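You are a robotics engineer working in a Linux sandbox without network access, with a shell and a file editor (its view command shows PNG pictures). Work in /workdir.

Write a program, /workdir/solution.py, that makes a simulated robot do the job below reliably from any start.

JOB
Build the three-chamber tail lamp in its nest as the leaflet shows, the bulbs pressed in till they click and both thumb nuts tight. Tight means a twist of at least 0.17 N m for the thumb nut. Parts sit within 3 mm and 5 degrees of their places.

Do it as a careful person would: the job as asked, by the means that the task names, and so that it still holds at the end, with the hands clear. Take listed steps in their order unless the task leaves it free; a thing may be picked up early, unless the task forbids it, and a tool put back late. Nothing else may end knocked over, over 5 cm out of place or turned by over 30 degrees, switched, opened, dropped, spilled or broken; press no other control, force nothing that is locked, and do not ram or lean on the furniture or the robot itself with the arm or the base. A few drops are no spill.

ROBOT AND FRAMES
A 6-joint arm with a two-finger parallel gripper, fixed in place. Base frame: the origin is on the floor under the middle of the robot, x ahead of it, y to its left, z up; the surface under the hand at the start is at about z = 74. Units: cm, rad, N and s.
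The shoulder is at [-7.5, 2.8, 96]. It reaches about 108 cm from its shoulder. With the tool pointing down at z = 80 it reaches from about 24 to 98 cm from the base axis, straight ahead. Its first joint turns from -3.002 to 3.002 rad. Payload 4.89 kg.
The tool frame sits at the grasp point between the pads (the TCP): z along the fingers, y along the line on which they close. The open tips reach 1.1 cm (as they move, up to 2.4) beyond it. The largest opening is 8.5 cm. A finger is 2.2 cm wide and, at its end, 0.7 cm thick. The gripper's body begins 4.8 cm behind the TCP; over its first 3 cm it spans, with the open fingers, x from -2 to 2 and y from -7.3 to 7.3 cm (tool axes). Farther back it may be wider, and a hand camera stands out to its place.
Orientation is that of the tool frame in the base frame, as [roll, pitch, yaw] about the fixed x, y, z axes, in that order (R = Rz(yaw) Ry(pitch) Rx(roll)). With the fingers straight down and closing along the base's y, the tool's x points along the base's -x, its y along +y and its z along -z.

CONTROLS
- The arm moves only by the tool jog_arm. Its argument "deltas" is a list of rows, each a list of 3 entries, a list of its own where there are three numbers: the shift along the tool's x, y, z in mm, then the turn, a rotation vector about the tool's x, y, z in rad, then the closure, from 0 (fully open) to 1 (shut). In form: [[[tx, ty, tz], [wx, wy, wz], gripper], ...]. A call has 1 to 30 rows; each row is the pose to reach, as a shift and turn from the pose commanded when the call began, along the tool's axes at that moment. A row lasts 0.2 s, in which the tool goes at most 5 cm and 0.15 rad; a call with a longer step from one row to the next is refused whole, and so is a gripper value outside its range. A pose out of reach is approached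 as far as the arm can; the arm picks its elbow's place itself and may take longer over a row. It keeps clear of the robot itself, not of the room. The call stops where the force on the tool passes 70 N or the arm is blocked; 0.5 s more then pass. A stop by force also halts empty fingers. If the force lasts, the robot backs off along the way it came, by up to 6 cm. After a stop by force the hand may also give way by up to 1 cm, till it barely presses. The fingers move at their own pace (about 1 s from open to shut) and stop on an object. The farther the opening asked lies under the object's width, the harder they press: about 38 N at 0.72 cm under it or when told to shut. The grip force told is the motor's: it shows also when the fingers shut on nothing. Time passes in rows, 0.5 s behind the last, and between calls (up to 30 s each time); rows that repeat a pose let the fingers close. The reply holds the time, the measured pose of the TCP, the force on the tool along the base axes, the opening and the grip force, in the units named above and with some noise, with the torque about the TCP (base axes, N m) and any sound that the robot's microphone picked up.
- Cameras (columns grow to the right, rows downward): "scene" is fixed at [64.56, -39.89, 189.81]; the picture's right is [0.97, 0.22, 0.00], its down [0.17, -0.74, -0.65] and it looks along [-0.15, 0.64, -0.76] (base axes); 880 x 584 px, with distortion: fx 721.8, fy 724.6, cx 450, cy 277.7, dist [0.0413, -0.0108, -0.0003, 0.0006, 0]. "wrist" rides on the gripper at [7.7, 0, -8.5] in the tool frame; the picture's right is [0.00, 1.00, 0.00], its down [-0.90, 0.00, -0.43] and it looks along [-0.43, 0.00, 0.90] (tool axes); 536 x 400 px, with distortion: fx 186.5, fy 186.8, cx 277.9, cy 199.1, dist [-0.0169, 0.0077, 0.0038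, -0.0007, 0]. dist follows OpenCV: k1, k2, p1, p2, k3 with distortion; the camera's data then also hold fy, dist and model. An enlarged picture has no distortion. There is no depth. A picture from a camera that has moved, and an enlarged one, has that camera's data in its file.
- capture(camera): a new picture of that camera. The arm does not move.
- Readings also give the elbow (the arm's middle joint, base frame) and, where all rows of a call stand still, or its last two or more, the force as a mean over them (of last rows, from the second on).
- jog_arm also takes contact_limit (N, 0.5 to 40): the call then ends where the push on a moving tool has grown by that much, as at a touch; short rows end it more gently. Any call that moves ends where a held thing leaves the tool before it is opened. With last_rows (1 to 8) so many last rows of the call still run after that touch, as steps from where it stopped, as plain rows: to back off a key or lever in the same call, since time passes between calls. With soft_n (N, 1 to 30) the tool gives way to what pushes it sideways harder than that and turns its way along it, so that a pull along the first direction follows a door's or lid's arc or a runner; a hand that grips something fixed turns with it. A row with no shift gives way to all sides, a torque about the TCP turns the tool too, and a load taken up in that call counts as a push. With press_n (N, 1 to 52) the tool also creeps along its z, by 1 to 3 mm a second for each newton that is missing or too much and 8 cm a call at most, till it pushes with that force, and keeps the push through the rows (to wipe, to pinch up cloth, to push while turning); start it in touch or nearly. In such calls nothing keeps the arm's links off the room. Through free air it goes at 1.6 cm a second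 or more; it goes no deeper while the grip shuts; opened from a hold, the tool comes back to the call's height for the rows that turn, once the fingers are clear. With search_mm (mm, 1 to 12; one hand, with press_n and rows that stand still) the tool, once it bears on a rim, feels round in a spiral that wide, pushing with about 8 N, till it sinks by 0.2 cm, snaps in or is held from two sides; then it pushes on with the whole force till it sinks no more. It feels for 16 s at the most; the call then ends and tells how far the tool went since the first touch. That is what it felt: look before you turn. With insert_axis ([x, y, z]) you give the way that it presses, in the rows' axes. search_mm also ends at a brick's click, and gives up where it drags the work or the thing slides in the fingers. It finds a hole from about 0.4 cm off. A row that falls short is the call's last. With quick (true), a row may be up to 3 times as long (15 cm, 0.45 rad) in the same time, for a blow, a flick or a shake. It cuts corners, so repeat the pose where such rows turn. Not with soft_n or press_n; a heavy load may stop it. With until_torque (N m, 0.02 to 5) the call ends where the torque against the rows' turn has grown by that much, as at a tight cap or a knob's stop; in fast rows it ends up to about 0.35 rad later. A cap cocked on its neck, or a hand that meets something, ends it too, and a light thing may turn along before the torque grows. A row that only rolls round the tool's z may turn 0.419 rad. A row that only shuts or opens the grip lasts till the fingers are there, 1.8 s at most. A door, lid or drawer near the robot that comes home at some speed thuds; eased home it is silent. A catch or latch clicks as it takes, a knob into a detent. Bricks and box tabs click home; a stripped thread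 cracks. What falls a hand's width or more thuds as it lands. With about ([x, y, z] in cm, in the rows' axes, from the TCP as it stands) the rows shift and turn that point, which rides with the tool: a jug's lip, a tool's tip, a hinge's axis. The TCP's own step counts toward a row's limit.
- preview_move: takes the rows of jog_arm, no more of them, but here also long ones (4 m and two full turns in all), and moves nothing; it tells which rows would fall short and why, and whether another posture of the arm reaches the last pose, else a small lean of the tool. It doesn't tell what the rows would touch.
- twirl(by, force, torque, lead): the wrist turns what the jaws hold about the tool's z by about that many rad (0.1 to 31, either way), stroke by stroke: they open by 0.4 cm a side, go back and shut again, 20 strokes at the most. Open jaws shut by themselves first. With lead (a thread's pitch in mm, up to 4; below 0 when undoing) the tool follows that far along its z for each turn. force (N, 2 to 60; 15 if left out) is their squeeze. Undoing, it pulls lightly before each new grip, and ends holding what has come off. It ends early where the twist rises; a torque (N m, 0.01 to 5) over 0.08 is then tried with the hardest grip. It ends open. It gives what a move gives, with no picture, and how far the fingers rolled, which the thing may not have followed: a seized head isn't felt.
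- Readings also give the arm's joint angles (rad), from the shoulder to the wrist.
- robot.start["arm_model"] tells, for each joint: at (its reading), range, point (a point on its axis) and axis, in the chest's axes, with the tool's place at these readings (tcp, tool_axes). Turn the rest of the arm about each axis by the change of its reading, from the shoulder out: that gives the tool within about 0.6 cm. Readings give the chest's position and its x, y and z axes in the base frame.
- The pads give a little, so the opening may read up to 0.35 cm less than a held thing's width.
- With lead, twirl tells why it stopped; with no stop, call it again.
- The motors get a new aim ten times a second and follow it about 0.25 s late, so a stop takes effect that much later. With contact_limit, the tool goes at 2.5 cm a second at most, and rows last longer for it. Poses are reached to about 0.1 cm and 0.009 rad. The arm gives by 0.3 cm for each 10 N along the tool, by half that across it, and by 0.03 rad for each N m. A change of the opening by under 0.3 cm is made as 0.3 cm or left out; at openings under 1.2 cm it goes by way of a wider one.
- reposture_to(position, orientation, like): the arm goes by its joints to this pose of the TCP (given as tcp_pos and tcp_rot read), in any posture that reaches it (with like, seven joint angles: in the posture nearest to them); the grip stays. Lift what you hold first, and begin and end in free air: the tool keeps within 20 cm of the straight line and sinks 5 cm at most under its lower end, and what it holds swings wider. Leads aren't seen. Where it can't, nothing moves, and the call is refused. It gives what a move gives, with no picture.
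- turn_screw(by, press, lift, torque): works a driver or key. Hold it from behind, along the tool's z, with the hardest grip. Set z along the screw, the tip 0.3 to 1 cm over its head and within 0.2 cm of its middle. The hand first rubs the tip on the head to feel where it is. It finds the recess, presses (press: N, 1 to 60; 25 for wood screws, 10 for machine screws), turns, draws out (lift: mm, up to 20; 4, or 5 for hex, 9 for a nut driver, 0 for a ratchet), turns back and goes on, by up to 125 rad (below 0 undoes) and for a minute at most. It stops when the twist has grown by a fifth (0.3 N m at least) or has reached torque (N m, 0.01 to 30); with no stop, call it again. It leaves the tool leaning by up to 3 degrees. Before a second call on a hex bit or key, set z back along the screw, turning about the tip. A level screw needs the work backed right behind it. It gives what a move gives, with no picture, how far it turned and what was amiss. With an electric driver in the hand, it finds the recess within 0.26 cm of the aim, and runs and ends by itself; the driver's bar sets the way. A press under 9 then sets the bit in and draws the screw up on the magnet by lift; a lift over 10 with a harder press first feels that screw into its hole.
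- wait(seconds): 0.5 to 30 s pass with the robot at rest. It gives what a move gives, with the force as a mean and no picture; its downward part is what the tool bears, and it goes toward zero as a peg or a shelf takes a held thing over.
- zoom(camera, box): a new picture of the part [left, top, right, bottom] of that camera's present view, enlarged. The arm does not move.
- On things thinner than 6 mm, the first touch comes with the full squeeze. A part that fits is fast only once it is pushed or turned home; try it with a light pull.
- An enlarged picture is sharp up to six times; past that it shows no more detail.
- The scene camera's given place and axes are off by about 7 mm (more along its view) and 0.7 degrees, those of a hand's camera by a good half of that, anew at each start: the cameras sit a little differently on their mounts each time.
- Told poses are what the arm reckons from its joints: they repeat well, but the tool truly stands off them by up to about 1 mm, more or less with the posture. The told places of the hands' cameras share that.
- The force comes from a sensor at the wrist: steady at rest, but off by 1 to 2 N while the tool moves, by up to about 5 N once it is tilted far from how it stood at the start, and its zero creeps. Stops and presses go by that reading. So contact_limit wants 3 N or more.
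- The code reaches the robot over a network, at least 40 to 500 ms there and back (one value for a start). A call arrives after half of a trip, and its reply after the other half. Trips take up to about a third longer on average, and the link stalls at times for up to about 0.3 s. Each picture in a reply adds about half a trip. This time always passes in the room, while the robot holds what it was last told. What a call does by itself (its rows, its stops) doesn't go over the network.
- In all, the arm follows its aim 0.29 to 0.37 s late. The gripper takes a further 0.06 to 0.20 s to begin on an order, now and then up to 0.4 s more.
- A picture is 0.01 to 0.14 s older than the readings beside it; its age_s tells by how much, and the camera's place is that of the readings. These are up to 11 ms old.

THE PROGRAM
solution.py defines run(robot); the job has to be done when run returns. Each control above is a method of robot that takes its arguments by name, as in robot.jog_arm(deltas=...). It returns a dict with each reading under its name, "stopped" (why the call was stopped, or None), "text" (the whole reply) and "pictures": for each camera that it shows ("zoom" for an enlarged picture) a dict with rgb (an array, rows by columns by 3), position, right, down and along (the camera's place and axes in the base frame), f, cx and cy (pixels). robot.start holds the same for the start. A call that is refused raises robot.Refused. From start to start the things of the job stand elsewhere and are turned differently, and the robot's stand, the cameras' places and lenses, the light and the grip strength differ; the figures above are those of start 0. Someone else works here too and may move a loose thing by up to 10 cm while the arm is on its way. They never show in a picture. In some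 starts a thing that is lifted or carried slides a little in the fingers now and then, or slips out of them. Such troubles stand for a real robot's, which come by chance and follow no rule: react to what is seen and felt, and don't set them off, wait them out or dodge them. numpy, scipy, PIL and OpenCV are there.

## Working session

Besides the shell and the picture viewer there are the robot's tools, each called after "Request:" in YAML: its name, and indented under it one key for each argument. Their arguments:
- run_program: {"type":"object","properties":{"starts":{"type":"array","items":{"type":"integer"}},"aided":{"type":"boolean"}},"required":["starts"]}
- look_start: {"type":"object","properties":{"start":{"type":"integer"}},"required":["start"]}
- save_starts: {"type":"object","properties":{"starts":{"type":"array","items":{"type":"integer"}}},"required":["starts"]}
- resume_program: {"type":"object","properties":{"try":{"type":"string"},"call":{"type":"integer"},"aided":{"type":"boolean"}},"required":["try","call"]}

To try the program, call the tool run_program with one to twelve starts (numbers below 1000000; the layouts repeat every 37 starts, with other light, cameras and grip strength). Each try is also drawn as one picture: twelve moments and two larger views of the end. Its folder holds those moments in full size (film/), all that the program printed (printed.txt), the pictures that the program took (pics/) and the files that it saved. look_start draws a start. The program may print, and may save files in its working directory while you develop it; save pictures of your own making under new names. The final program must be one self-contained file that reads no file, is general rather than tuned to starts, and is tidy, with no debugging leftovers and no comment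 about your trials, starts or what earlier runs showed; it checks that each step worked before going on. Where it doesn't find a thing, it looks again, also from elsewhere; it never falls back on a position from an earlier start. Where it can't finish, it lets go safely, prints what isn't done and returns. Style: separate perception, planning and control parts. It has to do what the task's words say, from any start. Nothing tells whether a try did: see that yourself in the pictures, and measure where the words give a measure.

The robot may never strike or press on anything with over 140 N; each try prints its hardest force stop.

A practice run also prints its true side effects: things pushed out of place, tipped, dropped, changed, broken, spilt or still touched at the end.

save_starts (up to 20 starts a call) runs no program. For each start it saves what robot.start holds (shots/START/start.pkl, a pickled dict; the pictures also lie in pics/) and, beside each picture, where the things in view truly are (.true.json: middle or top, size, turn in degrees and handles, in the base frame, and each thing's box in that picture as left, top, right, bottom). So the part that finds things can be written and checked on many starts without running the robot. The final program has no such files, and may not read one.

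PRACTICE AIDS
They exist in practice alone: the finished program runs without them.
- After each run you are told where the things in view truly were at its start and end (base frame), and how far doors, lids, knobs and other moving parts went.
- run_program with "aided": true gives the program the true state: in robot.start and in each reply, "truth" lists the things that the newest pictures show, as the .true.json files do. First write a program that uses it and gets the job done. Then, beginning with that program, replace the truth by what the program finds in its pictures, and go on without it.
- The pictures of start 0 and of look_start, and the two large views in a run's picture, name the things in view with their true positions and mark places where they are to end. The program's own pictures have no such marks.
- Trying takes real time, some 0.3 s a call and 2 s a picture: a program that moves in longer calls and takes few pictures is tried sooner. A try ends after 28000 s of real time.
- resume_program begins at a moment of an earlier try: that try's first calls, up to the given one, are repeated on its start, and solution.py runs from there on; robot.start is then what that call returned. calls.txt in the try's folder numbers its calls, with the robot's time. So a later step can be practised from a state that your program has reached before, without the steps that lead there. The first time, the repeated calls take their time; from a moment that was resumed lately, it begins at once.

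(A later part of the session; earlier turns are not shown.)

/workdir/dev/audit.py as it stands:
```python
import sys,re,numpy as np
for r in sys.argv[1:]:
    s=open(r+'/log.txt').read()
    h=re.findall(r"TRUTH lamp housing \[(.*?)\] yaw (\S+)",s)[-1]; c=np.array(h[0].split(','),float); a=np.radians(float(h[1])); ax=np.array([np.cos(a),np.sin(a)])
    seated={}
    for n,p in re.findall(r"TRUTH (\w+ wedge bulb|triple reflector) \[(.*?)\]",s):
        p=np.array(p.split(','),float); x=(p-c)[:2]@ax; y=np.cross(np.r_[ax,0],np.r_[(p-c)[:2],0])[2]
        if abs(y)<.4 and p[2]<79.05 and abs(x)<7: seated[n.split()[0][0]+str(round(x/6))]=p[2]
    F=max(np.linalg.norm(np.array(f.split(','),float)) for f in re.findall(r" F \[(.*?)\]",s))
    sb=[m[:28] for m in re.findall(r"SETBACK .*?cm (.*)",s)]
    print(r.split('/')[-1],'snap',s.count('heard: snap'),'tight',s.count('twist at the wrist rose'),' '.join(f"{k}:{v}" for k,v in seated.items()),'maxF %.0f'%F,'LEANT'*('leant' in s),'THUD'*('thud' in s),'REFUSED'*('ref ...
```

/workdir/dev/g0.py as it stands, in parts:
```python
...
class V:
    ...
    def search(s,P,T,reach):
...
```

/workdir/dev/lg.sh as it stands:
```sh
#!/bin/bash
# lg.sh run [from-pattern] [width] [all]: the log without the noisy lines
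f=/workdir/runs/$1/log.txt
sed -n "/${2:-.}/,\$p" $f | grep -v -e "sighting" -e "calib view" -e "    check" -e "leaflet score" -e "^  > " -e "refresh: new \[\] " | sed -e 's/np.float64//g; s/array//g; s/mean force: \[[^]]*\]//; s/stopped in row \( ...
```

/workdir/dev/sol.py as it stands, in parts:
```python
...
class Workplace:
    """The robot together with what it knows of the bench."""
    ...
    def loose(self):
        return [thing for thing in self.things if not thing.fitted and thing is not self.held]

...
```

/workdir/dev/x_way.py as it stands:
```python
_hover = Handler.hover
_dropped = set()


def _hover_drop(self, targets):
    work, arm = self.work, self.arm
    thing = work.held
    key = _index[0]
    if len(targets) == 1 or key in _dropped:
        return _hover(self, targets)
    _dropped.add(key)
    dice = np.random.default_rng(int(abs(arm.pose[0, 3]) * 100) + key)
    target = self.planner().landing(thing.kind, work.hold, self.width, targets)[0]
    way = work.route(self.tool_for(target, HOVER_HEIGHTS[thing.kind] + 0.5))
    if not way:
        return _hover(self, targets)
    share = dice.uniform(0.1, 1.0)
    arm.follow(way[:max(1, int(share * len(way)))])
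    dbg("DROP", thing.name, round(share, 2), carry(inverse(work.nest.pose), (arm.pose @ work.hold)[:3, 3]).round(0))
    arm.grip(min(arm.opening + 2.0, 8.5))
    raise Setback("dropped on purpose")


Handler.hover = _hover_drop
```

Request:
run_program:
  starts: [42,44,49,53]
  aided: true

```text
start 42: the program ran to its end; ended at 388 s after 251 calls; force stops 0; side effects: none; picture: runs/032_start42/film.png
truly, at the start (base frame, cm): triple reflector middle [30.1, 49.9, 74.8], turned 105.0 degrees; lamp gasket middle [20.7, 67.0, 75.6], turned 72.0 degrees; lamp bezel middle [56.6, 27.5, 75.8], turned 73.0 degrees; orange lens middle [65.3, 46.8, 75.8], turned -72.0 degrees; red lens middle [79.7, 29.4, 75.8], turned 40.0 degrees; white lens middle [46.8, 38.4, 75.8], turned 73.0 degrees; orange wedge bulb middle [5.0, 79.3, 75.3], turned 115.0 degrees; clear wedge bulb middle [30.4, 89.0, 75.0], turned -178.0 degrees; clear wedge bulb middle [44.2, 66.2, 75.0], turned -170.0 degrees; thumb nut middle [72.8, 15.4, 74.8], turned -53.0 degrees; thumb nut middle [68.6, 11.8, 74.8], turned -16.0 degrees; blue parts rest middle [56.6, 27.5, 74.7], turned -17.0 degrees; lamp housing middle [45.3, 52.3, 77.5], turned -45.0 degrees
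truly, at the end (base frame, cm): triple reflector middle [45.3, 52.3, 77.7], turned -45.0 degrees; lamp gasket middle [20.7, 67.0, 75.6], turned 72.0 degrees; lamp bezel middle [56.6, 27.5, 75.8], turned 73.0 degrees; orange lens middle [65.3, 46.8, 75.8], turned -72.0 degrees; red lens middle [79.7, 29.4, 75.8], turned 40.0 degrees; white lens middle [46.8, 38.4, 75.8], turned 73.0 degrees; orange wedge bulb middle [18.3, 61.7, 75.4], turned -37.0 degrees; clear wedge bulb middle [30.4, 89.0, 75.0], turned -178.0 degrees; clear wedge bulb middle [44.2, 66.2, 75.0], turned -170.0 degrees; thumb nut middle [72.8, 15.4, 74.8], turned -53.0 degrees; thumb nut middle [68.6, 11.8, 74.8], turned -16.0 degrees; lamp housing middle [45.3, 52.3, 77.5], turned -45.0 degrees; blue parts rest middle [56.6, 27.5, 74.7], turned -17.0 degrees; leaflet middle [68.3, 72.3, 87.3], turned -61.0 degrees; yellow parts rest middle [20.7, 67.0, 74.7], turned -18.0 degrees
reflector at +0 cm: dropped on purpose
orange bulb at -6 cm: dropped on purpose
Stopped at orange bulb: it is not to be seen on the bench. Not done: orange bulb at -6 cm, clear bulb at +0 cm, clear bulb at +6 cm, gasket at +0 cm, orange lens at -6 cm, red lens at +0 cm, white lens at +6 cm, bezel at +0 cm, nut at -12 cm, nut at +12 cm.

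start 44: the program ran to its end; ended at 1021 s after 575 calls; force stops 0; side effects: none; picture: runs/032_start44/film.png
truly, at the start (base frame, cm): triple reflector middle [23.0, 46.4, 74.8], turned 132.0 degrees; lamp gasket middle [22.4, 66.8, 75.6], turned 40.0 degrees; lamp bezel middle [60.2, 31.3, 75.8], turned 33.0 degrees; orange lens middle [34.8, 37.8, 75.8], turned -147.0 degrees; red lens middle [60.9, 13.9, 75.8], turned 16.0 degrees; white lens middle [78.5, 20.1, 75.8], turned -36.0 degrees; orange wedge bulb middle [43.5, 65.4, 75.0], turned 134.0 degrees; clear wedge bulb middle [35.8, 62.9, 75.0], turned -32.0 degrees; clear wedge bulb middle [28.8, 86.1, 75.0], turned 149.0 degrees; thumb nut middle [66.1, 7.1, 74.8], turned 127.0 degrees; thumb nut middle [70.2, 23.4, 74.8], turned 126.0 degrees; blue parts rest middle [60.2, 31.3, 74.7], turned -57.0 degrees; lamp housing middle [45.3, 45.3, 77.5], turned -45.0 degrees
truly, at the end (base frame, cm): triple reflector middle [45.4, 45.2, 77.7], turned -45.0 degrees; lamp gasket middle [22.4, 66.8, 75.6], turned 40.0 degrees; lamp bezel middle [60.2, 31.3, 75.8], turned 33.0 degrees; orange lens middle [34.8, 37.8, 75.8], turned -147.0 degrees; red lens middle [60.9, 13.9, 75.8], turned 16.0 degrees; white lens middle [78.5, 20.1, 75.8], turned -36.0 degrees; orange wedge bulb middle [41.1, 49.5, 78.7], turned -46.0 degrees; clear wedge bulb middle [45.3, 45.3, 78.7], turned 135.0 degrees; clear wedge bulb middle [46.2, 41.7, 78.2], turned 32.0 degrees; thumb nut middle [66.1, 7.1, 74.8], turned 127.0 degrees; thumb nut middle [70.2, 23.4, 74.8], turned 126.0 degrees; lamp housing middle [45.3, 45.3, 77.5], turned -45.0 degrees; blue parts rest middle [60.2, 31.3, 74.7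], turned -57.0 degrees; leaflet middle [65.4, 67.7, 87.3], turned -48.0 degrees
reflector at +0 cm: dropped on purpose
orange bulb at -6 cm: dropped on purpose
clear bulb at +0 cm: dropped on purpose
clear bulb at +0 cm: it is no longer where it was seen
clear bulb at +0 cm: it did not click into its socket
clear bulb at +0 cm: it is no longer where it was seen
clear bulb at +0 cm: it is no longer where it was seen
clear bulb at +0 cm: it is no longer where it was seen
Stopped at clear bulb: it is not to be seen on the bench. Not done: clear bulb at +6 cm, gasket at +0 cm, orange lens at -6 cm, red lens at +0 cm, white lens at +6 cm, bezel at +0 cm, nut at -12 cm, nut at +12 cm.

start 49: the program ran to its end; ended at 3988 s after 1536 calls; force stops 0; side effects: none; picture: runs/032_start49/film.png
truly, at the start (base frame, cm): triple reflector middle [40.4, 53.1, 74.8], turned -42.0 degrees; lamp gasket middle [23.3, 70.1, 75.6], turned 17.0 degrees; lamp bezel middle [66.8, 40.2, 75.8], turned 41.0 degrees; orange lens middle [65.0, 51.9, 75.8], turned -40.0 degrees; red lens middle [77.5, 30.8, 75.8], turned 10.0 degrees; white lens middle [65.7, 23.8, 75.8], turned -169.0 degrees; orange wedge bulb middle [12.3, 84.2, 75.0], turned 162.0 degrees; clear wedge bulb middle [37.3, 70.8, 75.0], turned 164.0 degrees; clear wedge bulb middle [34.8, 92.1, 75.0], turned 146.0 degrees; thumb nut middle [75.0, 19.5, 74.8], turned 54.0 degrees; thumb nut middle [83.4, 37.1, 74.8], turned 69.0 degrees; yellow parts rest middle [23.3, 70.1, 74.7], turned -73.0 degrees
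truly, at the end (base frame, cm): lamp gasket middle [48.9, 55.8, 77.4], turned 135.0 degrees; lamp bezel middle [48.8, 55.9, 78.3], turned -45.0 degrees; orange lens middle [44.5, 60.1, 79.4], turned -68.0 degrees; red lens middle [48.8, 55.8, 79.4], turned -28.0 degrees; white lens middle [53.0, 51.6, 79.4], turned -172.0 degrees; thumb nut middle [57.2, 47.5, 79.6], turned -176.0 degrees; thumb nut middle [40.5, 64.2, 79.6], turned 102.0 degrees; lamp housing middle [48.9, 55.9, 77.5], turned -45.0 degrees; blue parts rest middle [66.8, 40.2, 74.7], turned -49.0 degrees; leaflet middle [75.1, 73.1, 87.3], turned -37.0 degrees
reflector at +0 cm: dropped on purpose
orange bulb at -6 cm: dropped on purpose
clear bulb at +0 cm: dropped on purpose
clear bulb at +6 cm: dropped on purpose
gasket at +0 cm: dropped on purpose
orange lens at -6 cm: dropped on purpose
red lens at +0 cm: dropped on purpose
white lens at +6 cm: dropped on purpose
bezel at +0 cm: dropped on purpose
bezel at +0 cm: no hold was found from which it goes to its seat
nut at -12 cm: dropped on purpose
nut at +12 cm: dropped on purpose

start 53: the program ran to its end; ended at 1721 s after 793 calls; force stops 0; side effects: none; picture: runs/032_start53/film.png
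truly, at the start (base frame, cm): triple reflector middle [56.1, 18.2, 74.8], turned 10.0 degrees; lamp gasket middle [56.3, 31.2, 75.6], turned 10.0 degrees; lamp bezel middle [62.8, -29.6, 75.8], turned 7.0 degrees; orange lens middle [50.6, -58.1, 75.8], turned 141.0 degrees; red lens middle [81.3, -40.0, 75.8], turned 173.0 degrees; white lens middle [62.4, -51.0, 75.8], turned 144.0 degrees; orange wedge bulb middle [66.0, 46.4, 75.0], turned -134.0 degrees; clear wedge bulb middle [66.5, 39.0, 75.0], turned 47.0 degrees; clear wedge bulb middle [76.1, 32.6, 75.0], turned -105.0 degrees; thumb nut middle [45.1, -35.1, 74.8], turned 126.0 degrees; thumb nut middle [45.9, -28.8, 74.8], turned 152.0 degrees; blue parts rest middle [62.8, -29.6, 74.7], turned -83.0 degrees; lamp housing middle [59.0, -5.0, 77.5], turned -90.0 degrees
truly, at the end (base frame, cm): triple reflector middle [59.0, -5.0, 77.7], turned -90.0 degrees; lamp gasket middle [59.0, -4.9, 77.4], turned -90.0 degrees; lamp bezel middle [62.8, -29.6, 75.8], turned 7.0 degrees; orange lens middle [59.1, 1.1, 79.4], turned -160.0 degrees; red lens middle [81.3, -40.0, 75.8], turned 173.0 degrees; white lens middle [62.4, -51.0, 75.8], turned 144.0 degrees; clear wedge bulb middle [59.0, -11.0, 78.7], turned 90.0 degrees; clear wedge bulb middle [59.0, -5.0, 78.7], turned 90.0 degrees; thumb nut middle [45.1, -35.1, 74.8], turned 126.0 degrees; thumb nut middle [45.9, -28.8, 74.8], turned 152.0 degrees; lamp housing middle [59.0, -5.0, 77.5], turned -90.0 degrees; blue parts rest middle [62.8, -29.6, 74.7], turned -83.0 degrees; leaflet middle [90.9, -12.4, 87.3], turned -89.0 degrees
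reflector at +0 cm: dropped on purpose
orange bulb at -6 cm: dropped on purpose
clear bulb at +0 cm: dropped on purpose
clear bulb at +6 cm: dropped on purpose
gasket at +0 cm: dropped on purpose
orange lens at -6 cm: dropped on purpose
orange lens at -6 cm: it is no longer where it was seen
Stopped at orange lens: it is not to be seen on the bench. Not done: orange lens at -6 cm, red lens at +0 cm, white lens at +6 cm, bezel at +0 cm, nut at -12 cm, nut at +12 cm.
```

```bash
cd /workdir
dev/lg.sh 032_start53 "DROP orange lens" 170 | grep -v guess | head -40; echo; dev/lg.sh 032_start42 "DROP orange bulb" 170 | grep -v guess | head -30
```

```text
DROP orange lens 0.98 [-6. -0. 7.]
 TRUTH orange lens [59.1, 1.1, 79.4] yaw -160.0 tilt 0
SETBACK orange lens at -6 cm dropped on purpose
 #485 t1097.7 jog_a9 {'cl': 15} [58.85, 0.99, 87.13] F [0.2, 0.8, -0.4] w 6.5 0.2
stray orange lens [60.146 0.474 78.676] z[-0.812 0.543 0.215] h-129.16 0.5
stray orange lens [60.146 0.474 78.676] z[-0.812 0.543 0.215] h-129.16 0.0
stray orange lens [58.853 1.081 75.572] z[0. 0. 1.] h0.00 0.0
stray orange lens [56.522 31.397 75.572] z[0. 0. 1.] h0.00 0.0
stray orange lens [60.173 0.474 78.824] z[-0.834 0.535 0.135] h60.24 0.5
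stray orange lens [60.173 0.474 78.824] z[-0.834 0.535 0.135] h60.24 0.0
stray orange lens [59.047 -4.908 75.572] z[0. 0. 1.] h0.00 0.0
stray orange lens [56.722 31.298 75.572] z[0. 0. 1.] h0.00 0.0
stray orange lens [58.52 0.057 78.942] z[0.526 0.845 0.095] h-33.88 0.52
stray orange lens [58.52 0.057 78.942] z[0.526 0.845 0.095] h-33.88 0.0
stray orange lens [59.047 -4.908 75.572] z[0. 0. 1.] h0.00 0.0
stray orange lens [56.522 31.397 75.572] z[0. 0. 1.] h0.00 0.0
stray orange lens [57.952 0.009 79.478] z[ 0.717 0.696 -0.036] h135.47 0.59
stray orange lens [57.798 0.045 79.65 ] z[ 0.747 0.656 -0.103] h134.65 0.44
pick orange lens [60.19 2.153 80.257] z[-0.525 -0.468 -0.711] h-139.06 open 5.9 final False cost 1.853347101651801
pre-grasp [57.791 0. 79.651] z[ 0.73 0.674 -0.109] h136.29 0.31 moved [-0.007 -0.044 0.001]
SETBACK orange lens at -6 cm it is no longer where it was seen
 #641 t1415.9 jog_a9 {'cl': 15} [60.15, 2.23, 86.97] F [-1.2, 2.1, -1.7] w 5.93 0.1
located orange lens [57.765 -0.056 79.654] z[ 0.753 0.649 -0.103] h134.12 0.27
stray orange lens [57.765 -0.056 79.654] z[ 0.753 0.649 -0.103] h134.12 0.0
stray orange lens [56.522 31.397 75.572] z[0. 0. 1.] h0.00 0.0
stray orange lens [58.304 0.01 78.988] z[0.592 0.793 0.142] h-40.66 0.54
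stray orange lens [58.304 0.01 78.988] z[0.592 0.793 0.142] h-40.66 0.0
stray orange lens [59.047 -4.908 75.572] z[0. 0. 1.] h0.00 0.0
stray orange lens [56.722 31.298 75.572] z[0. 0. 1.] h0.00 0.0
stray orange lens [60.342 0.405 78.454] z[-0.787 0.617 0.011] h51.05 0.47
stray orange lens [60.342 0.405 78.454] z[-0.787 0.617 0.011] h51.05 0.0
stray orange lens [59.047 -4.908 75.572] z[0. 0. 1.] h0.00 0.0
stray orange lens [56.522 31.397 75.572] z[0. 0. 1.] h0.00 0.0
stray orange lens [58.234 0.036 79.025] z[0.636 0.761 0.127] h132.07 0.54
stray orange lens [58.234 0.036 79.025] z[0.636 0.761 0.127] h132.07 0.0
stray orange lens [59.047 -4.908 75.572] z[0. 0. 1.] h0.00 0.0
 #791 t1718.2 wait0 {'seconds': 0.5} [55.72, -11.58, 97.74] F [1.6, -0.1, 0.5] w 8.51 0.0 
CHECKPOINT step 99 call 791
 #792 t1720.5 jog_a6 {'cl': 15} [55.75, -11.59, 99.08] F [0.9, -0.6, 0.1] w 8.51 0.1

DROP orange bulb 0.44 [-27. -12. 6.]
 TRUTH orange wedge bulb [18.3, 61.7, 75.4] yaw -37.0 tilt 90
SETBACK orange bulb at -6 cm dropped on purpose
 #134 t223.8 jog_a15 {'cl': 15} [17.17, 64.66, 86.98] F [-1.0, -0.3, -0.4] w 3.88 0.0
stray orange bulb [17.416 62.951 75.496] z[0. 0. 1.] h0.00 0.0
stray orange bulb [14.602 59.183 75.496] z[0. 0. 1.] h0.00 0.0
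stray orange bulb [45.302 52.23 76.996] z[-0. 0. 1.] h-44.91 0.0
stray orange bulb [45.302 52.23 75.496] z[0. 0. 1.] h0.00 0.0
stray orange bulb [45.302 52.23 76.996] z[-0. 0. 1.] h-44.91 0.0
stray orange bulb [45.302 52.23 75.496] z[0. 0. 1.] h0.00 0.0
stray orange bulb [45.302 52.23 76.996] z[-0. 0. 1.] h-44.91 0.0
stray orange bulb [45.302 52.23 75.496] z[0. 0. 1.] h0.00 0.0
 #249 t386.3 wait0 {'seconds': 0.5} [49.25, 46.06, 97.65] F [1.2, -0.4, -0.4] w 8.49 0.2 
CHECKPOINT step 99 call 249
 #250 t388.2 jog_a6 {'cl': 15} [49.24, 46.04, 99.01] F [0.9, -0.9, -1.5] w 8.49 0.1
```

```bash
cd /workdir && dev/lg.sh 032_start44 "DROP clear bulb" 170 | grep -v -e guess -e " held " | head -90
```

```text
DROP clear bulb 0.72 [-4. 1. 10.]
 TRUTH clear wedge bulb [44.7, 45.9, 79.1] yaw -72.0 tilt 115
SETBACK clear bulb at +0 cm dropped on purpose
 #178 t336.8 jog_a4 {'cl': 15} [43.29, 50.19, 87.12] F [1.8, 0.3, 3.6] w 3.92 0.0
stray clear bulb [45.306 45.509 78.862] z[-0.555 0.249 0.794] h-89.58 0.68
stray clear bulb [45.346 45.436 79.015] z[-0.137 0.16 0.978] h134.17 0.55
pick clear bulb [44.691 46.214 81.167] z[ 0.27 -0.325 -0.906] h129.70 open 3.2 final True cost 1.494017334292752
pre-grasp [45.359 45.478 79.015] z[-0.132 0.168 0.977] h-140.98 0.2 moved [ 0.018 0.049 -0.002]
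SETBACK clear bulb at +0 cm it is no longer where it was seen
 #196 t374.1 jog_a6 {'cl': 15} [44.63, 46.32, 87.1] F [1.2, -0.7, 2.5] w 3.19 0.1
located clear bulb [44.862 44.065 75.144] z[ 0.974 0.04 -0.225] h100.48 0.25
stray clear bulb [44.862 44.065 75.144] z[ 0.974 0.04 -0.225] h100.48 0.0
located clear bulb [28.725 85.85 75.047] z[-0.638 -0.766 -0.078] h-29.21 0.88
stray clear bulb [28.714 85.842 75.022] z[-0.637 -0.767 -0.079] h-29.16 0.93
pick clear bulb [27.534 84.42 76.565] z[ 0.489 0.589 -0.643] h50.31 open 3.2 final True cost 0.15429107175771106
pre-grasp [28.676 85.902 75.053] z[-0.635 -0.77 -0.069] h-30.37 0.88 moved [-0.038 0.06 0.031]
 #227 t432.5 jog_a19 {'cl': 5} [27.5, 84.42, 76.64] F [-2.9, 0.3, -1.6] w 3.19 0.1
 TRUTH clear wedge bulb [28.9, 86.2, 79.5] yaw 150.0 tilt 94
in hand clear bulb 0.87 SLID
 TRUTH clear wedge bulb [45.2, 45.2, 81.9] yaw -46.0 tilt 0
in hand clear bulb 0.8 
 TRUTH clear wedge bulb [44.6, 46.2, 79.1] yaw -48.0 tilt 114
 TRUTH clear wedge bulb [45.7, 44.9, 81.2] yaw -40.0 tilt 36
 #238 t452.4 jog_a14 {'cl': 4} [46.02, 43.78, 81.63] F [-3.4, 2.4, -4.1] w 1.96 23.5 TOUCH
lowered to 0.768 force [-3.4 2.4 -4.1] [0.17, -0.26, -0.29]
 TRUTH clear wedge bulb [46.3, 44.7, 80.7] yaw -38.0 tilt 38
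 #239 t469.5 jog_a8 {'press_n': 4, 'search_mm': 3} [46.73, 43.6, 81.1] F [-4.3, 1.7, -4.1] w 1.96 23.2 the tool went since the first touch: [0.69, -0.15, -0.51] stopped i
searched 0.266 [-0.52 -0.438]
 TRUTH clear wedge bulb [44.4, 45.9, 79.1] yaw -1.0 tilt 115
 TRUTH clear wedge bulb [46.1, 41.9, 78.5] yaw 99.0 tilt 112
 #248 t488.3 jog_a30 {'cl': 4} [45.41, 45.27, 82.45] F [-0.1, -0.3, 3.1] w 0.0 36.0
touch at -0.455
SETBACK clear bulb at +0 cm it did not click into its socket
 #250 t491.8 jog_a7 {'cl': 15} [45.38, 45.26, 87.08] F [-0.1, 0.0, -0.2] w 0.0 36.3
stray clear bulb [45.069 45.485 78.907] z[-0.509 0.199 0.837] h-48.23 0.71
stray clear bulb [45.035 45.49 78.949] z[-0.518 0.199 0.832] h163.11 0.59
pick clear bulb [45.034 45.487 81.11 ] z[ 0. 0. -1.] h-21.66 open 3.2 final True cost 1.6207396729923003
pre-grasp [45.005 45.579 78.947] z[-0.5 0.258 0.826] h-100.98 0.48 moved [-0.028 0.092 -0. ]
SETBACK clear bulb at +0 cm it is no longer where it was seen
 #268 t526.9 jog_a6 {'cl': 15} [44.99, 45.48, 87.15] F [-0.2, -0.1, 0.3] w 3.25 0.1
located clear bulb [44.523 43.89 74.83 ] z[ 0.707 0.701 -0.093] h-40.00 0.42
stray clear bulb [44.523 43.89 74.83 ] z[ 0.707 0.701 -0.093] h-40.00 0.0
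stray clear bulb [45.096 45.492 78.834] z[-0.504 0.198 0.841] h-64.54 0.67
stray clear bulb [45.119 45.466 79.011] z[-0.184 0.082 0.98 ] h-34.63 0.59
pick clear bulb [43.999 45.916 81.152] z[ 0.464 -0.186 -0.866] h158.15 open 3.2 final True cost 1.4416497894799565
pre-grasp [45.034 45.504 79.012] z[-0.185 0.059 0.981] h19.55 0.34 moved [-0.084 0.036 -0.001]
SETBACK clear bulb at +0 cm it is no longer where it was seen
 #317 t606.3 jog_a6 {'cl': 15} [43.97, 45.97, 87.14] F [1.0, -1.2, 2.2] w 3.19 0.0
located clear bulb [44.578 44.113 74.654] z[ 0.026 0.993 -0.111] h-10.04 0.27
stray clear bulb [44.578 44.113 74.654] z[ 0.026 0.993 -0.111] h-10.04 0.0
stray clear bulb [45.082 45.522 78.833] z[-0.525 0.251 0.814] h-63.90 0.7
stray clear bulb [45.024 45.524 78.918] z[-0.601 0.376 0.705] h-54.30 0.62
pick clear bulb [44.841 45.637 81.087] z[ 0.074 -0.046 -0.996] h-32.22 open 3.2 final True cost 1.4064836616448684
pre-grasp [45.051 45.57 78.94 ] z[-0.579 0.411 0.705] h44.70 0.48 moved [0.032 0.045 0.005]
SETBACK clear bulb at +0 cm it is no longer where it was seen
 #366 t683.7 jog_a6 {'cl': 15} [44.69, 45.69, 87.08] F [0.7, -0.6, 0.4] w 3.25 0.1
located clear bulb [44.551 44.094 74.712] z[ 0.01 0.992 -0.122] h175.07 0.26
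stray clear bulb [44.551 44.094 74.712] z[ 0.01 0.992 -0.122] h175.07 0.0
stray clear bulb [44.866 45.677 79.053] z[ 0.68 -0.567 -0.465] h174.31 0.79
stray clear bulb [44.861 45.668 78.978] z[ 0.704 -0.57 -0.424] h176.57 0.79
pick clear bulb [43.534 46.739 80.61 ] z[ 0.55 -0.444 -0.707] h-38.94 open 3.2 final False cost 0.7853981633974483
pre-grasp [44.89 45.716 78.997] z[ 0.704 -0.57 -0.424] h176.38 0.86 moved [0.029 0.049 0.02 ]
 #416 t763.9 jog_a19 {'cl': 5} [43.6, 46.77, 80.6] F [1.7, -1.2, 3.8] w 3.19 0.2
 TRUTH clear wedge bulb [46.2, 41.7, 78.2] yaw 32.0 tilt 94
 TRUTH clear wedge bulb [44.7, 45.7, 83.4] yaw -3.0 tilt 115
in hand clear bulb 0.84 SLID
 TRUTH clear wedge bulb [51.1, 52.4, 78.4] yaw -3.0 tilt 115
 TRUTH clear wedge bulb [51.2, 52.4, 75.5] yaw -3.0 tilt 115
 #421 t779.7 jog_a21 {'cl': 4} [50.04, 53.37, 77.19] F [1.8, -1.1, 3.9] w 1.99 23.1
 TRUTH clear wedge bulb [50.8, 52.8, 75.0] yaw 38.0 tilt 94
stray clear bulb [51.253 52.53 75.075] z[ 0.72 -0.686 -0.102] h33.50 0.88
stray clear bulb [51.252 52.531 75.017] z[ 0.721 -0.69 -0.064] h-143.01 0.89
pick clear bulb [52.586 51.252 76.554] z[-0.553 0.53 -0.643] h136.24 open 3.2 final True cost 0.11887727328256292
pre-grasp [51.183 52.526 75.019] z[ 0.726 -0.685 -0.06 ] h-141.77 0.89 moved [-0.068 -0.004 0.009]
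 #442 t821.6 jog_a19 {'cl': 5} [52.57, 51.22, 76.53] F [-4.6, 3.0, -4.9] w 3.25 0.0
 TRUTH clear wedge bulb [50.8, 52.8, 79.5] yaw 38.0 tilt 94
in hand clear bulb 0.78 
in hand clear bulb 0.72 
 TRUTH clear wedge bulb [45.2, 45.3, 81.4] yaw 134.0 tilt 1
 TRUTH clear wedge bulb [45.3, 45.2, 79.8] yaw 135.0 tilt 0
 TRUTH clear wedge bulb [45.3, 45.3, 79.0] yaw 134.0 tilt 0
 #451 t839.1 jog_a17 {'cl': 4} [43.75, 45.95, 81.33] F [0.9, -1.1, 3.0] w 1.88 18.2
lowered to 0.334 force [ 0.9 -1.1 3. ] [0.19, 0.34, 0.11]
 #457 t853.3 jog_a29 {'cl': 4} [45.41, 45.29, 83.0] F [-0.5, 0.1, 0.7] w 0.0 38.4 TOUCH
touch at 0.095
 #458 t855.6 jog_a8 {'press_n': 12} [45.38, 45.25, 82.97] F [-0.6, -0.1, 11.6] w 0.0 37.5 
pressed 12 0.065 1
 #459 t858.0 jog_a8 {'press_n': 22} [45.42, 45.28, 82.95] F [-1.5, -0.8, 22.7] w 0.0 37.6 
pressed 22 0.045 1
 TRUTH clear wedge bulb [45.3, 45.3, 78.7] yaw 135.0 tilt 0
```

```bash
cd /workdir && grep -l "left the tool" runs/*/log.txt | tr '\n' ' '; echo; for r in 030_start7 030_start17 030_start19 031_start37; do echo == $r; dev/lg.sh $r "CHECKPOINT step 4" 190 all | grep -v -e guess -e "^stray" | awk '/^pick/{p=1} p{print} /left the tool/{if(p)exit}' | sed 's/ T \[[^]]*\]//' | tail -13; done
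```

```text
runs/018_start1/log.txt runs/021_start2/log.txt runs/022_start2/log.txt runs/024_start0/log.txt runs/024_start3/log.txt runs/028_start0/log.txt runs/028_start5/log.txt runs/028_start7/log.txt runs/030_start17/log.txt runs/030_start19/log.txt runs/030_start7/log.txt runs/031_start37/log.txt runs/031_start43/log.txt runs/032_start49/log.txt 
== 030_start7
 #196 t363.3 jog_a7 [22.21, 66.81, 81.9] F [0.0, -0.4, -0.4] w 7.04 0.1
 #197 t364.6 jog_a3 [22.21, 66.81, 81.9] F [0.0, -0.5, -0.4] w 7.04 0.1 
pre-grasp [22.282 66.914 75.498] z[ 0.006 -0.001 1. ] h40.54 0.95 moved [ 0.02 0.014 -0.001]
 #199 t366.0 jog_a2 [22.35, 66.84, 81.78] F [-0.3, -0.7, -0.4] w 7.04 0.0
 #200 t370.6 jog_a19 {'cl': 5} [22.3, 66.94, 77.39] F [0.1, -0.5, -0.3] w 7.04 0.0
 #201 t372.9 jog_a3 [22.3, 66.93, 77.41] F [-0.2, -1.3, 0.4] w 5.6 21.7 
 TRUTH lamp gasket [22.3, 66.9, 80.1] yaw 40.0 tilt 0
 #202 t374.9 jog_a6 [22.26, 66.92, 81.87] F [-0.1, -0.4, -1.6] w 5.6 21.4
 held steady 0.94 [0.052 0.081 0.008] [ 0. -0.004 0.001]
 held loose 0.94 [0.048 0.081 0.03 ] [ 0. -0.004 0.001]
in hand gasket 0.94 
 TRUTH lamp gasket [41.6, 45.8, 78.7] yaw -45.0 tilt 52
 #204 t379.1 jog_a17 [44.97, 45.35, 83.69] F [0.0, 0.0, -0.5] w 5.04 0.0 stopped in row 17: the held thing left the tool; the commanded pose is now the measured one
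== 030_start17
pick gasket [30.04 68.665 77.34 ] z[-0. -0. -1.] h-135.28 open 7.0 final True cost 0.0
 #295 t624.0 jog_a6 [29.99, 68.65, 81.78] F [0.9, -0.3, -0.6] w 7.06 0.1
 #296 t625.6 jog_a3 [30.0, 68.65, 81.77] F [0.9, -0.4, -0.5] w 7.06 0.1 
pre-grasp [30.055 68.693 75.497] z[ 0.005 -0.001 1. ] h44.71 0.96 moved [0.016 0.029 0.004]
 #298 t627.3 jog_a2 [30.0, 68.65, 81.77] F [1.0, -0.2, -0.5] w 7.06 0.1
 #299 t632.0 jog_a19 {'cl': 5} [30.08, 68.7, 77.4] F [0.0, 0.2, 0.4] w 7.06 0.1
 #300 t633.9 jog_a3 [30.08, 68.7, 77.42] F [-0.7, 0.0, 0.7] w 5.62 25.7 
 #301 t635.9 jog_a6 [30.08, 68.7, 81.91] F [0.0, 0.5, -0.4] w 5.11 0.0 stopped in row 6: the held thing left the tool; the commanded pose is now the measured one
== 030_start19
 #251 t488.9 jog_a6 [28.48, 58.66, 81.86] F [0.2, 0.4, -0.2] w 7.0 0.0
 #252 t490.3 jog_a3 [28.48, 58.67, 81.85] F [0.0, 0.1, -0.5] w 7.0 0.1 
pre-grasp [28.478 58.645 75.503] z[ 0.004 -0.002 1. ] h43.46 0.94 moved [ 0.017 -0.039 -0.004]
 #254 t491.6 jog_a2 [28.49, 58.79, 81.88] F [-0.7, 0.3, 0.0] w 7.0 0.0
 #255 t496.3 jog_a20 {'cl': 5} [28.44, 58.55, 77.35] F [-0.2, -0.1, 0.3] w 7.0 0.0
 #256 t498.6 jog_a3 [28.43, 58.55, 77.38] F [0.2, -0.4, 0.0] w 5.6 25.0 
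 TRUTH lamp gasket [28.5, 58.6, 80.1] yaw 43.0 tilt 0
 #257 t500.6 jog_a6 [28.43, 58.55, 81.85] F [-0.2, 0.7, -0.9] w 5.6 24.6
 held steady 0.92 [-0.024 -0.042 -0.001] [ 0. -0.007 0.004]
 held loose 0.93 [-0.02 -0.042 -0.004] [ 0.001 -0.009 0.005]
in hand gasket 0.92 
 TRUTH lamp gasket [46.8, 47.0, 78.0] yaw -18.0 tilt 17
 #259 t504.4 jog_a17 [50.69, 44.84, 83.57] F [-0.9, 0.0, 0.4] w 5.12 0.0 stopped in row 14: the held thing left the tool; the commanded pose is now the measured one
== 031_start37
pick gasket [24.324 76.557 77.382] z[ 0.001 0.001 -1. ] h-131.56 open 7.0 final True cost 0.0
 #232 t448.6 jog_a6 [24.31, 76.69, 81.95] F [0.4, -0.1, 0.8] w 6.99 0.1
 #233 t450.1 jog_a3 [24.31, 76.69, 81.94] F [0.5, -0.1, 0.9] w 6.99 0.0 
pre-grasp [24.353 76.586 75.532] z[ 0.005 -0.002 1. ] h48.48 0.94 moved [ 0.028 0.026 -0.002]
 #235 t451.8 jog_a2 [24.32, 76.59, 81.84] F [0.3, 0.1, 0.4] w 6.99 0.1
 #236 t456.4 jog_a19 {'cl': 5} [24.36, 76.53, 77.43] F [0.2, 0.1, 0.8] w 6.99 0.0
 #237 t458.5 jog_a3 [24.35, 76.53, 77.45] F [0.3, 0.1, 0.6] w 5.61 21.7 
 #238 t460.1 jog_a6 [24.44, 76.58, 81.7] F [0.1, 0.2, -0.5] w 5.04 0.0 stopped in row 5: the held thing left the tool; the commanded pose is now the measured one
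```

```bash
cd /workdir && python3 - <<'E'
import re,glob,collections,numpy as np
out=collections.Counter(); n=collections.Counter(); sl=collections.defaultdict(list)
for f in sorted(glob.glob('runs/02[48]_*/log.txt')+glob.glob('runs/03[012]_*/log.txt')):
    kind=None; loose=None; k=0
    for l in open(f):
        m=re.match(r"pick (?:\w+ )?(bulb|lens|nut|gasket|bezel|reflector) ",l)
        if m: kind=m[1]; n[kind]+=1; k=0
        if 'left the tool' in l and '#' in l: out[kind]+=1; print(f[5:-8],kind,l.strip()[:24],re.search(r"stopped in row \d+",l)[0])
        m=re.match(r" +held loose \S+ \[(.*?)\] \[(.*?)\]",l)
        if m: loose=np.array(m[1].split(),float)
        if l.startswith('in hand') and 'SLID' in l: sl[kind].append(round(float(np.hypot(loose[0],loose[2])),2))
print(n,out)
for k,v in sl.items(): print(k,sorted(v))
E
```

```text
024_start0 gasket #246 t495.5 jog_a18  [32 stopped in row 9
024_start3 gasket #238 t470.1 jog_a2  [45. stopped in row 2
028_start0 gasket #257 t513.1 jog_a3  [45. stopped in row 3
028_start0 gasket #268 t536.9 jog_a2  [45. stopped in row 2
028_start5 bulb #206 t392.1 jog_a3  [30. stopped in row 3
028_start5 bulb #217 t417.0 jog_a8 {'pre stopped in row 8
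028_start5 bulb #218 t418.5 jog_a19 {'co stopped in row 5
028_start7 gasket #206 t404.2 jog_a17  [45 stopped in row 17
030_start17 gasket #301 t635.9 jog_a6  [30. stopped in row 6
030_start17 gasket #323 t685.5 jog_a6  [29. stopped in row 6
030_start17 nut #585 t1370.2 jog_a18  [6 stopped in row 14
030_start19 gasket #259 t504.4 jog_a17  [50 stopped in row 14
030_start7 gasket #204 t379.1 jog_a17  [44 stopped in row 17
030_start7 gasket #246 t473.1 jog_a2  [45. stopped in row 2
031_start37 gasket #238 t460.1 jog_a6  [24. stopped in row 5
031_start43 gasket #230 t439.3 jog_a2  [48. stopped in row 2
032_start49 gasket #471 t1134.3 jog_a2  [48 stopped in row 2
Counter({'bulb': 181, 'lens': 107, 'nut': 80, 'gasket': 56, 'reflector': 45, 'bezel': 32}) Counter({'gasket': 13, 'bulb': 3, 'nut': 1})
bulb [0.03, 0.08, 0.09, 0.09, 0.1, 0.11, 0.14, 0.17, 0.17, 0.17, 0.17, 0.17, 0.18, 0.19, 0.2, 0.2, 0.2, 0.2, 0.21, 0.23, 0.23, 0.25, 0.29, 0.32, 0.32, 0.33, 0.4, 0.45]
nut [0.09, 0.17, 0.25, 0.27, 0.29]
lens [0.07, 0.08, 0.08, 0.08, 0.08, 0.09, 0.09, 0.1, 0.1, 0.1, 0.1, 0.1, 0.1, 0.11, 0.11, 0.11, 0.11, 0.11, 0.11, 0.11, 0.11, 0.11, 0.11, 0.11, 0.12, 0.12, 0.12, 0.13, 0.13, 0.13, 0.13, 0.13, 0.13, 0.13, 0.13, 0.14, 0.14, 0.14, 0.19, 0.7]
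reflector [0.1, 0.17, 0.32, 0.35, 0.36, 0.52]
bezel [0.07, 0.25, 0.29, 0.33]
```

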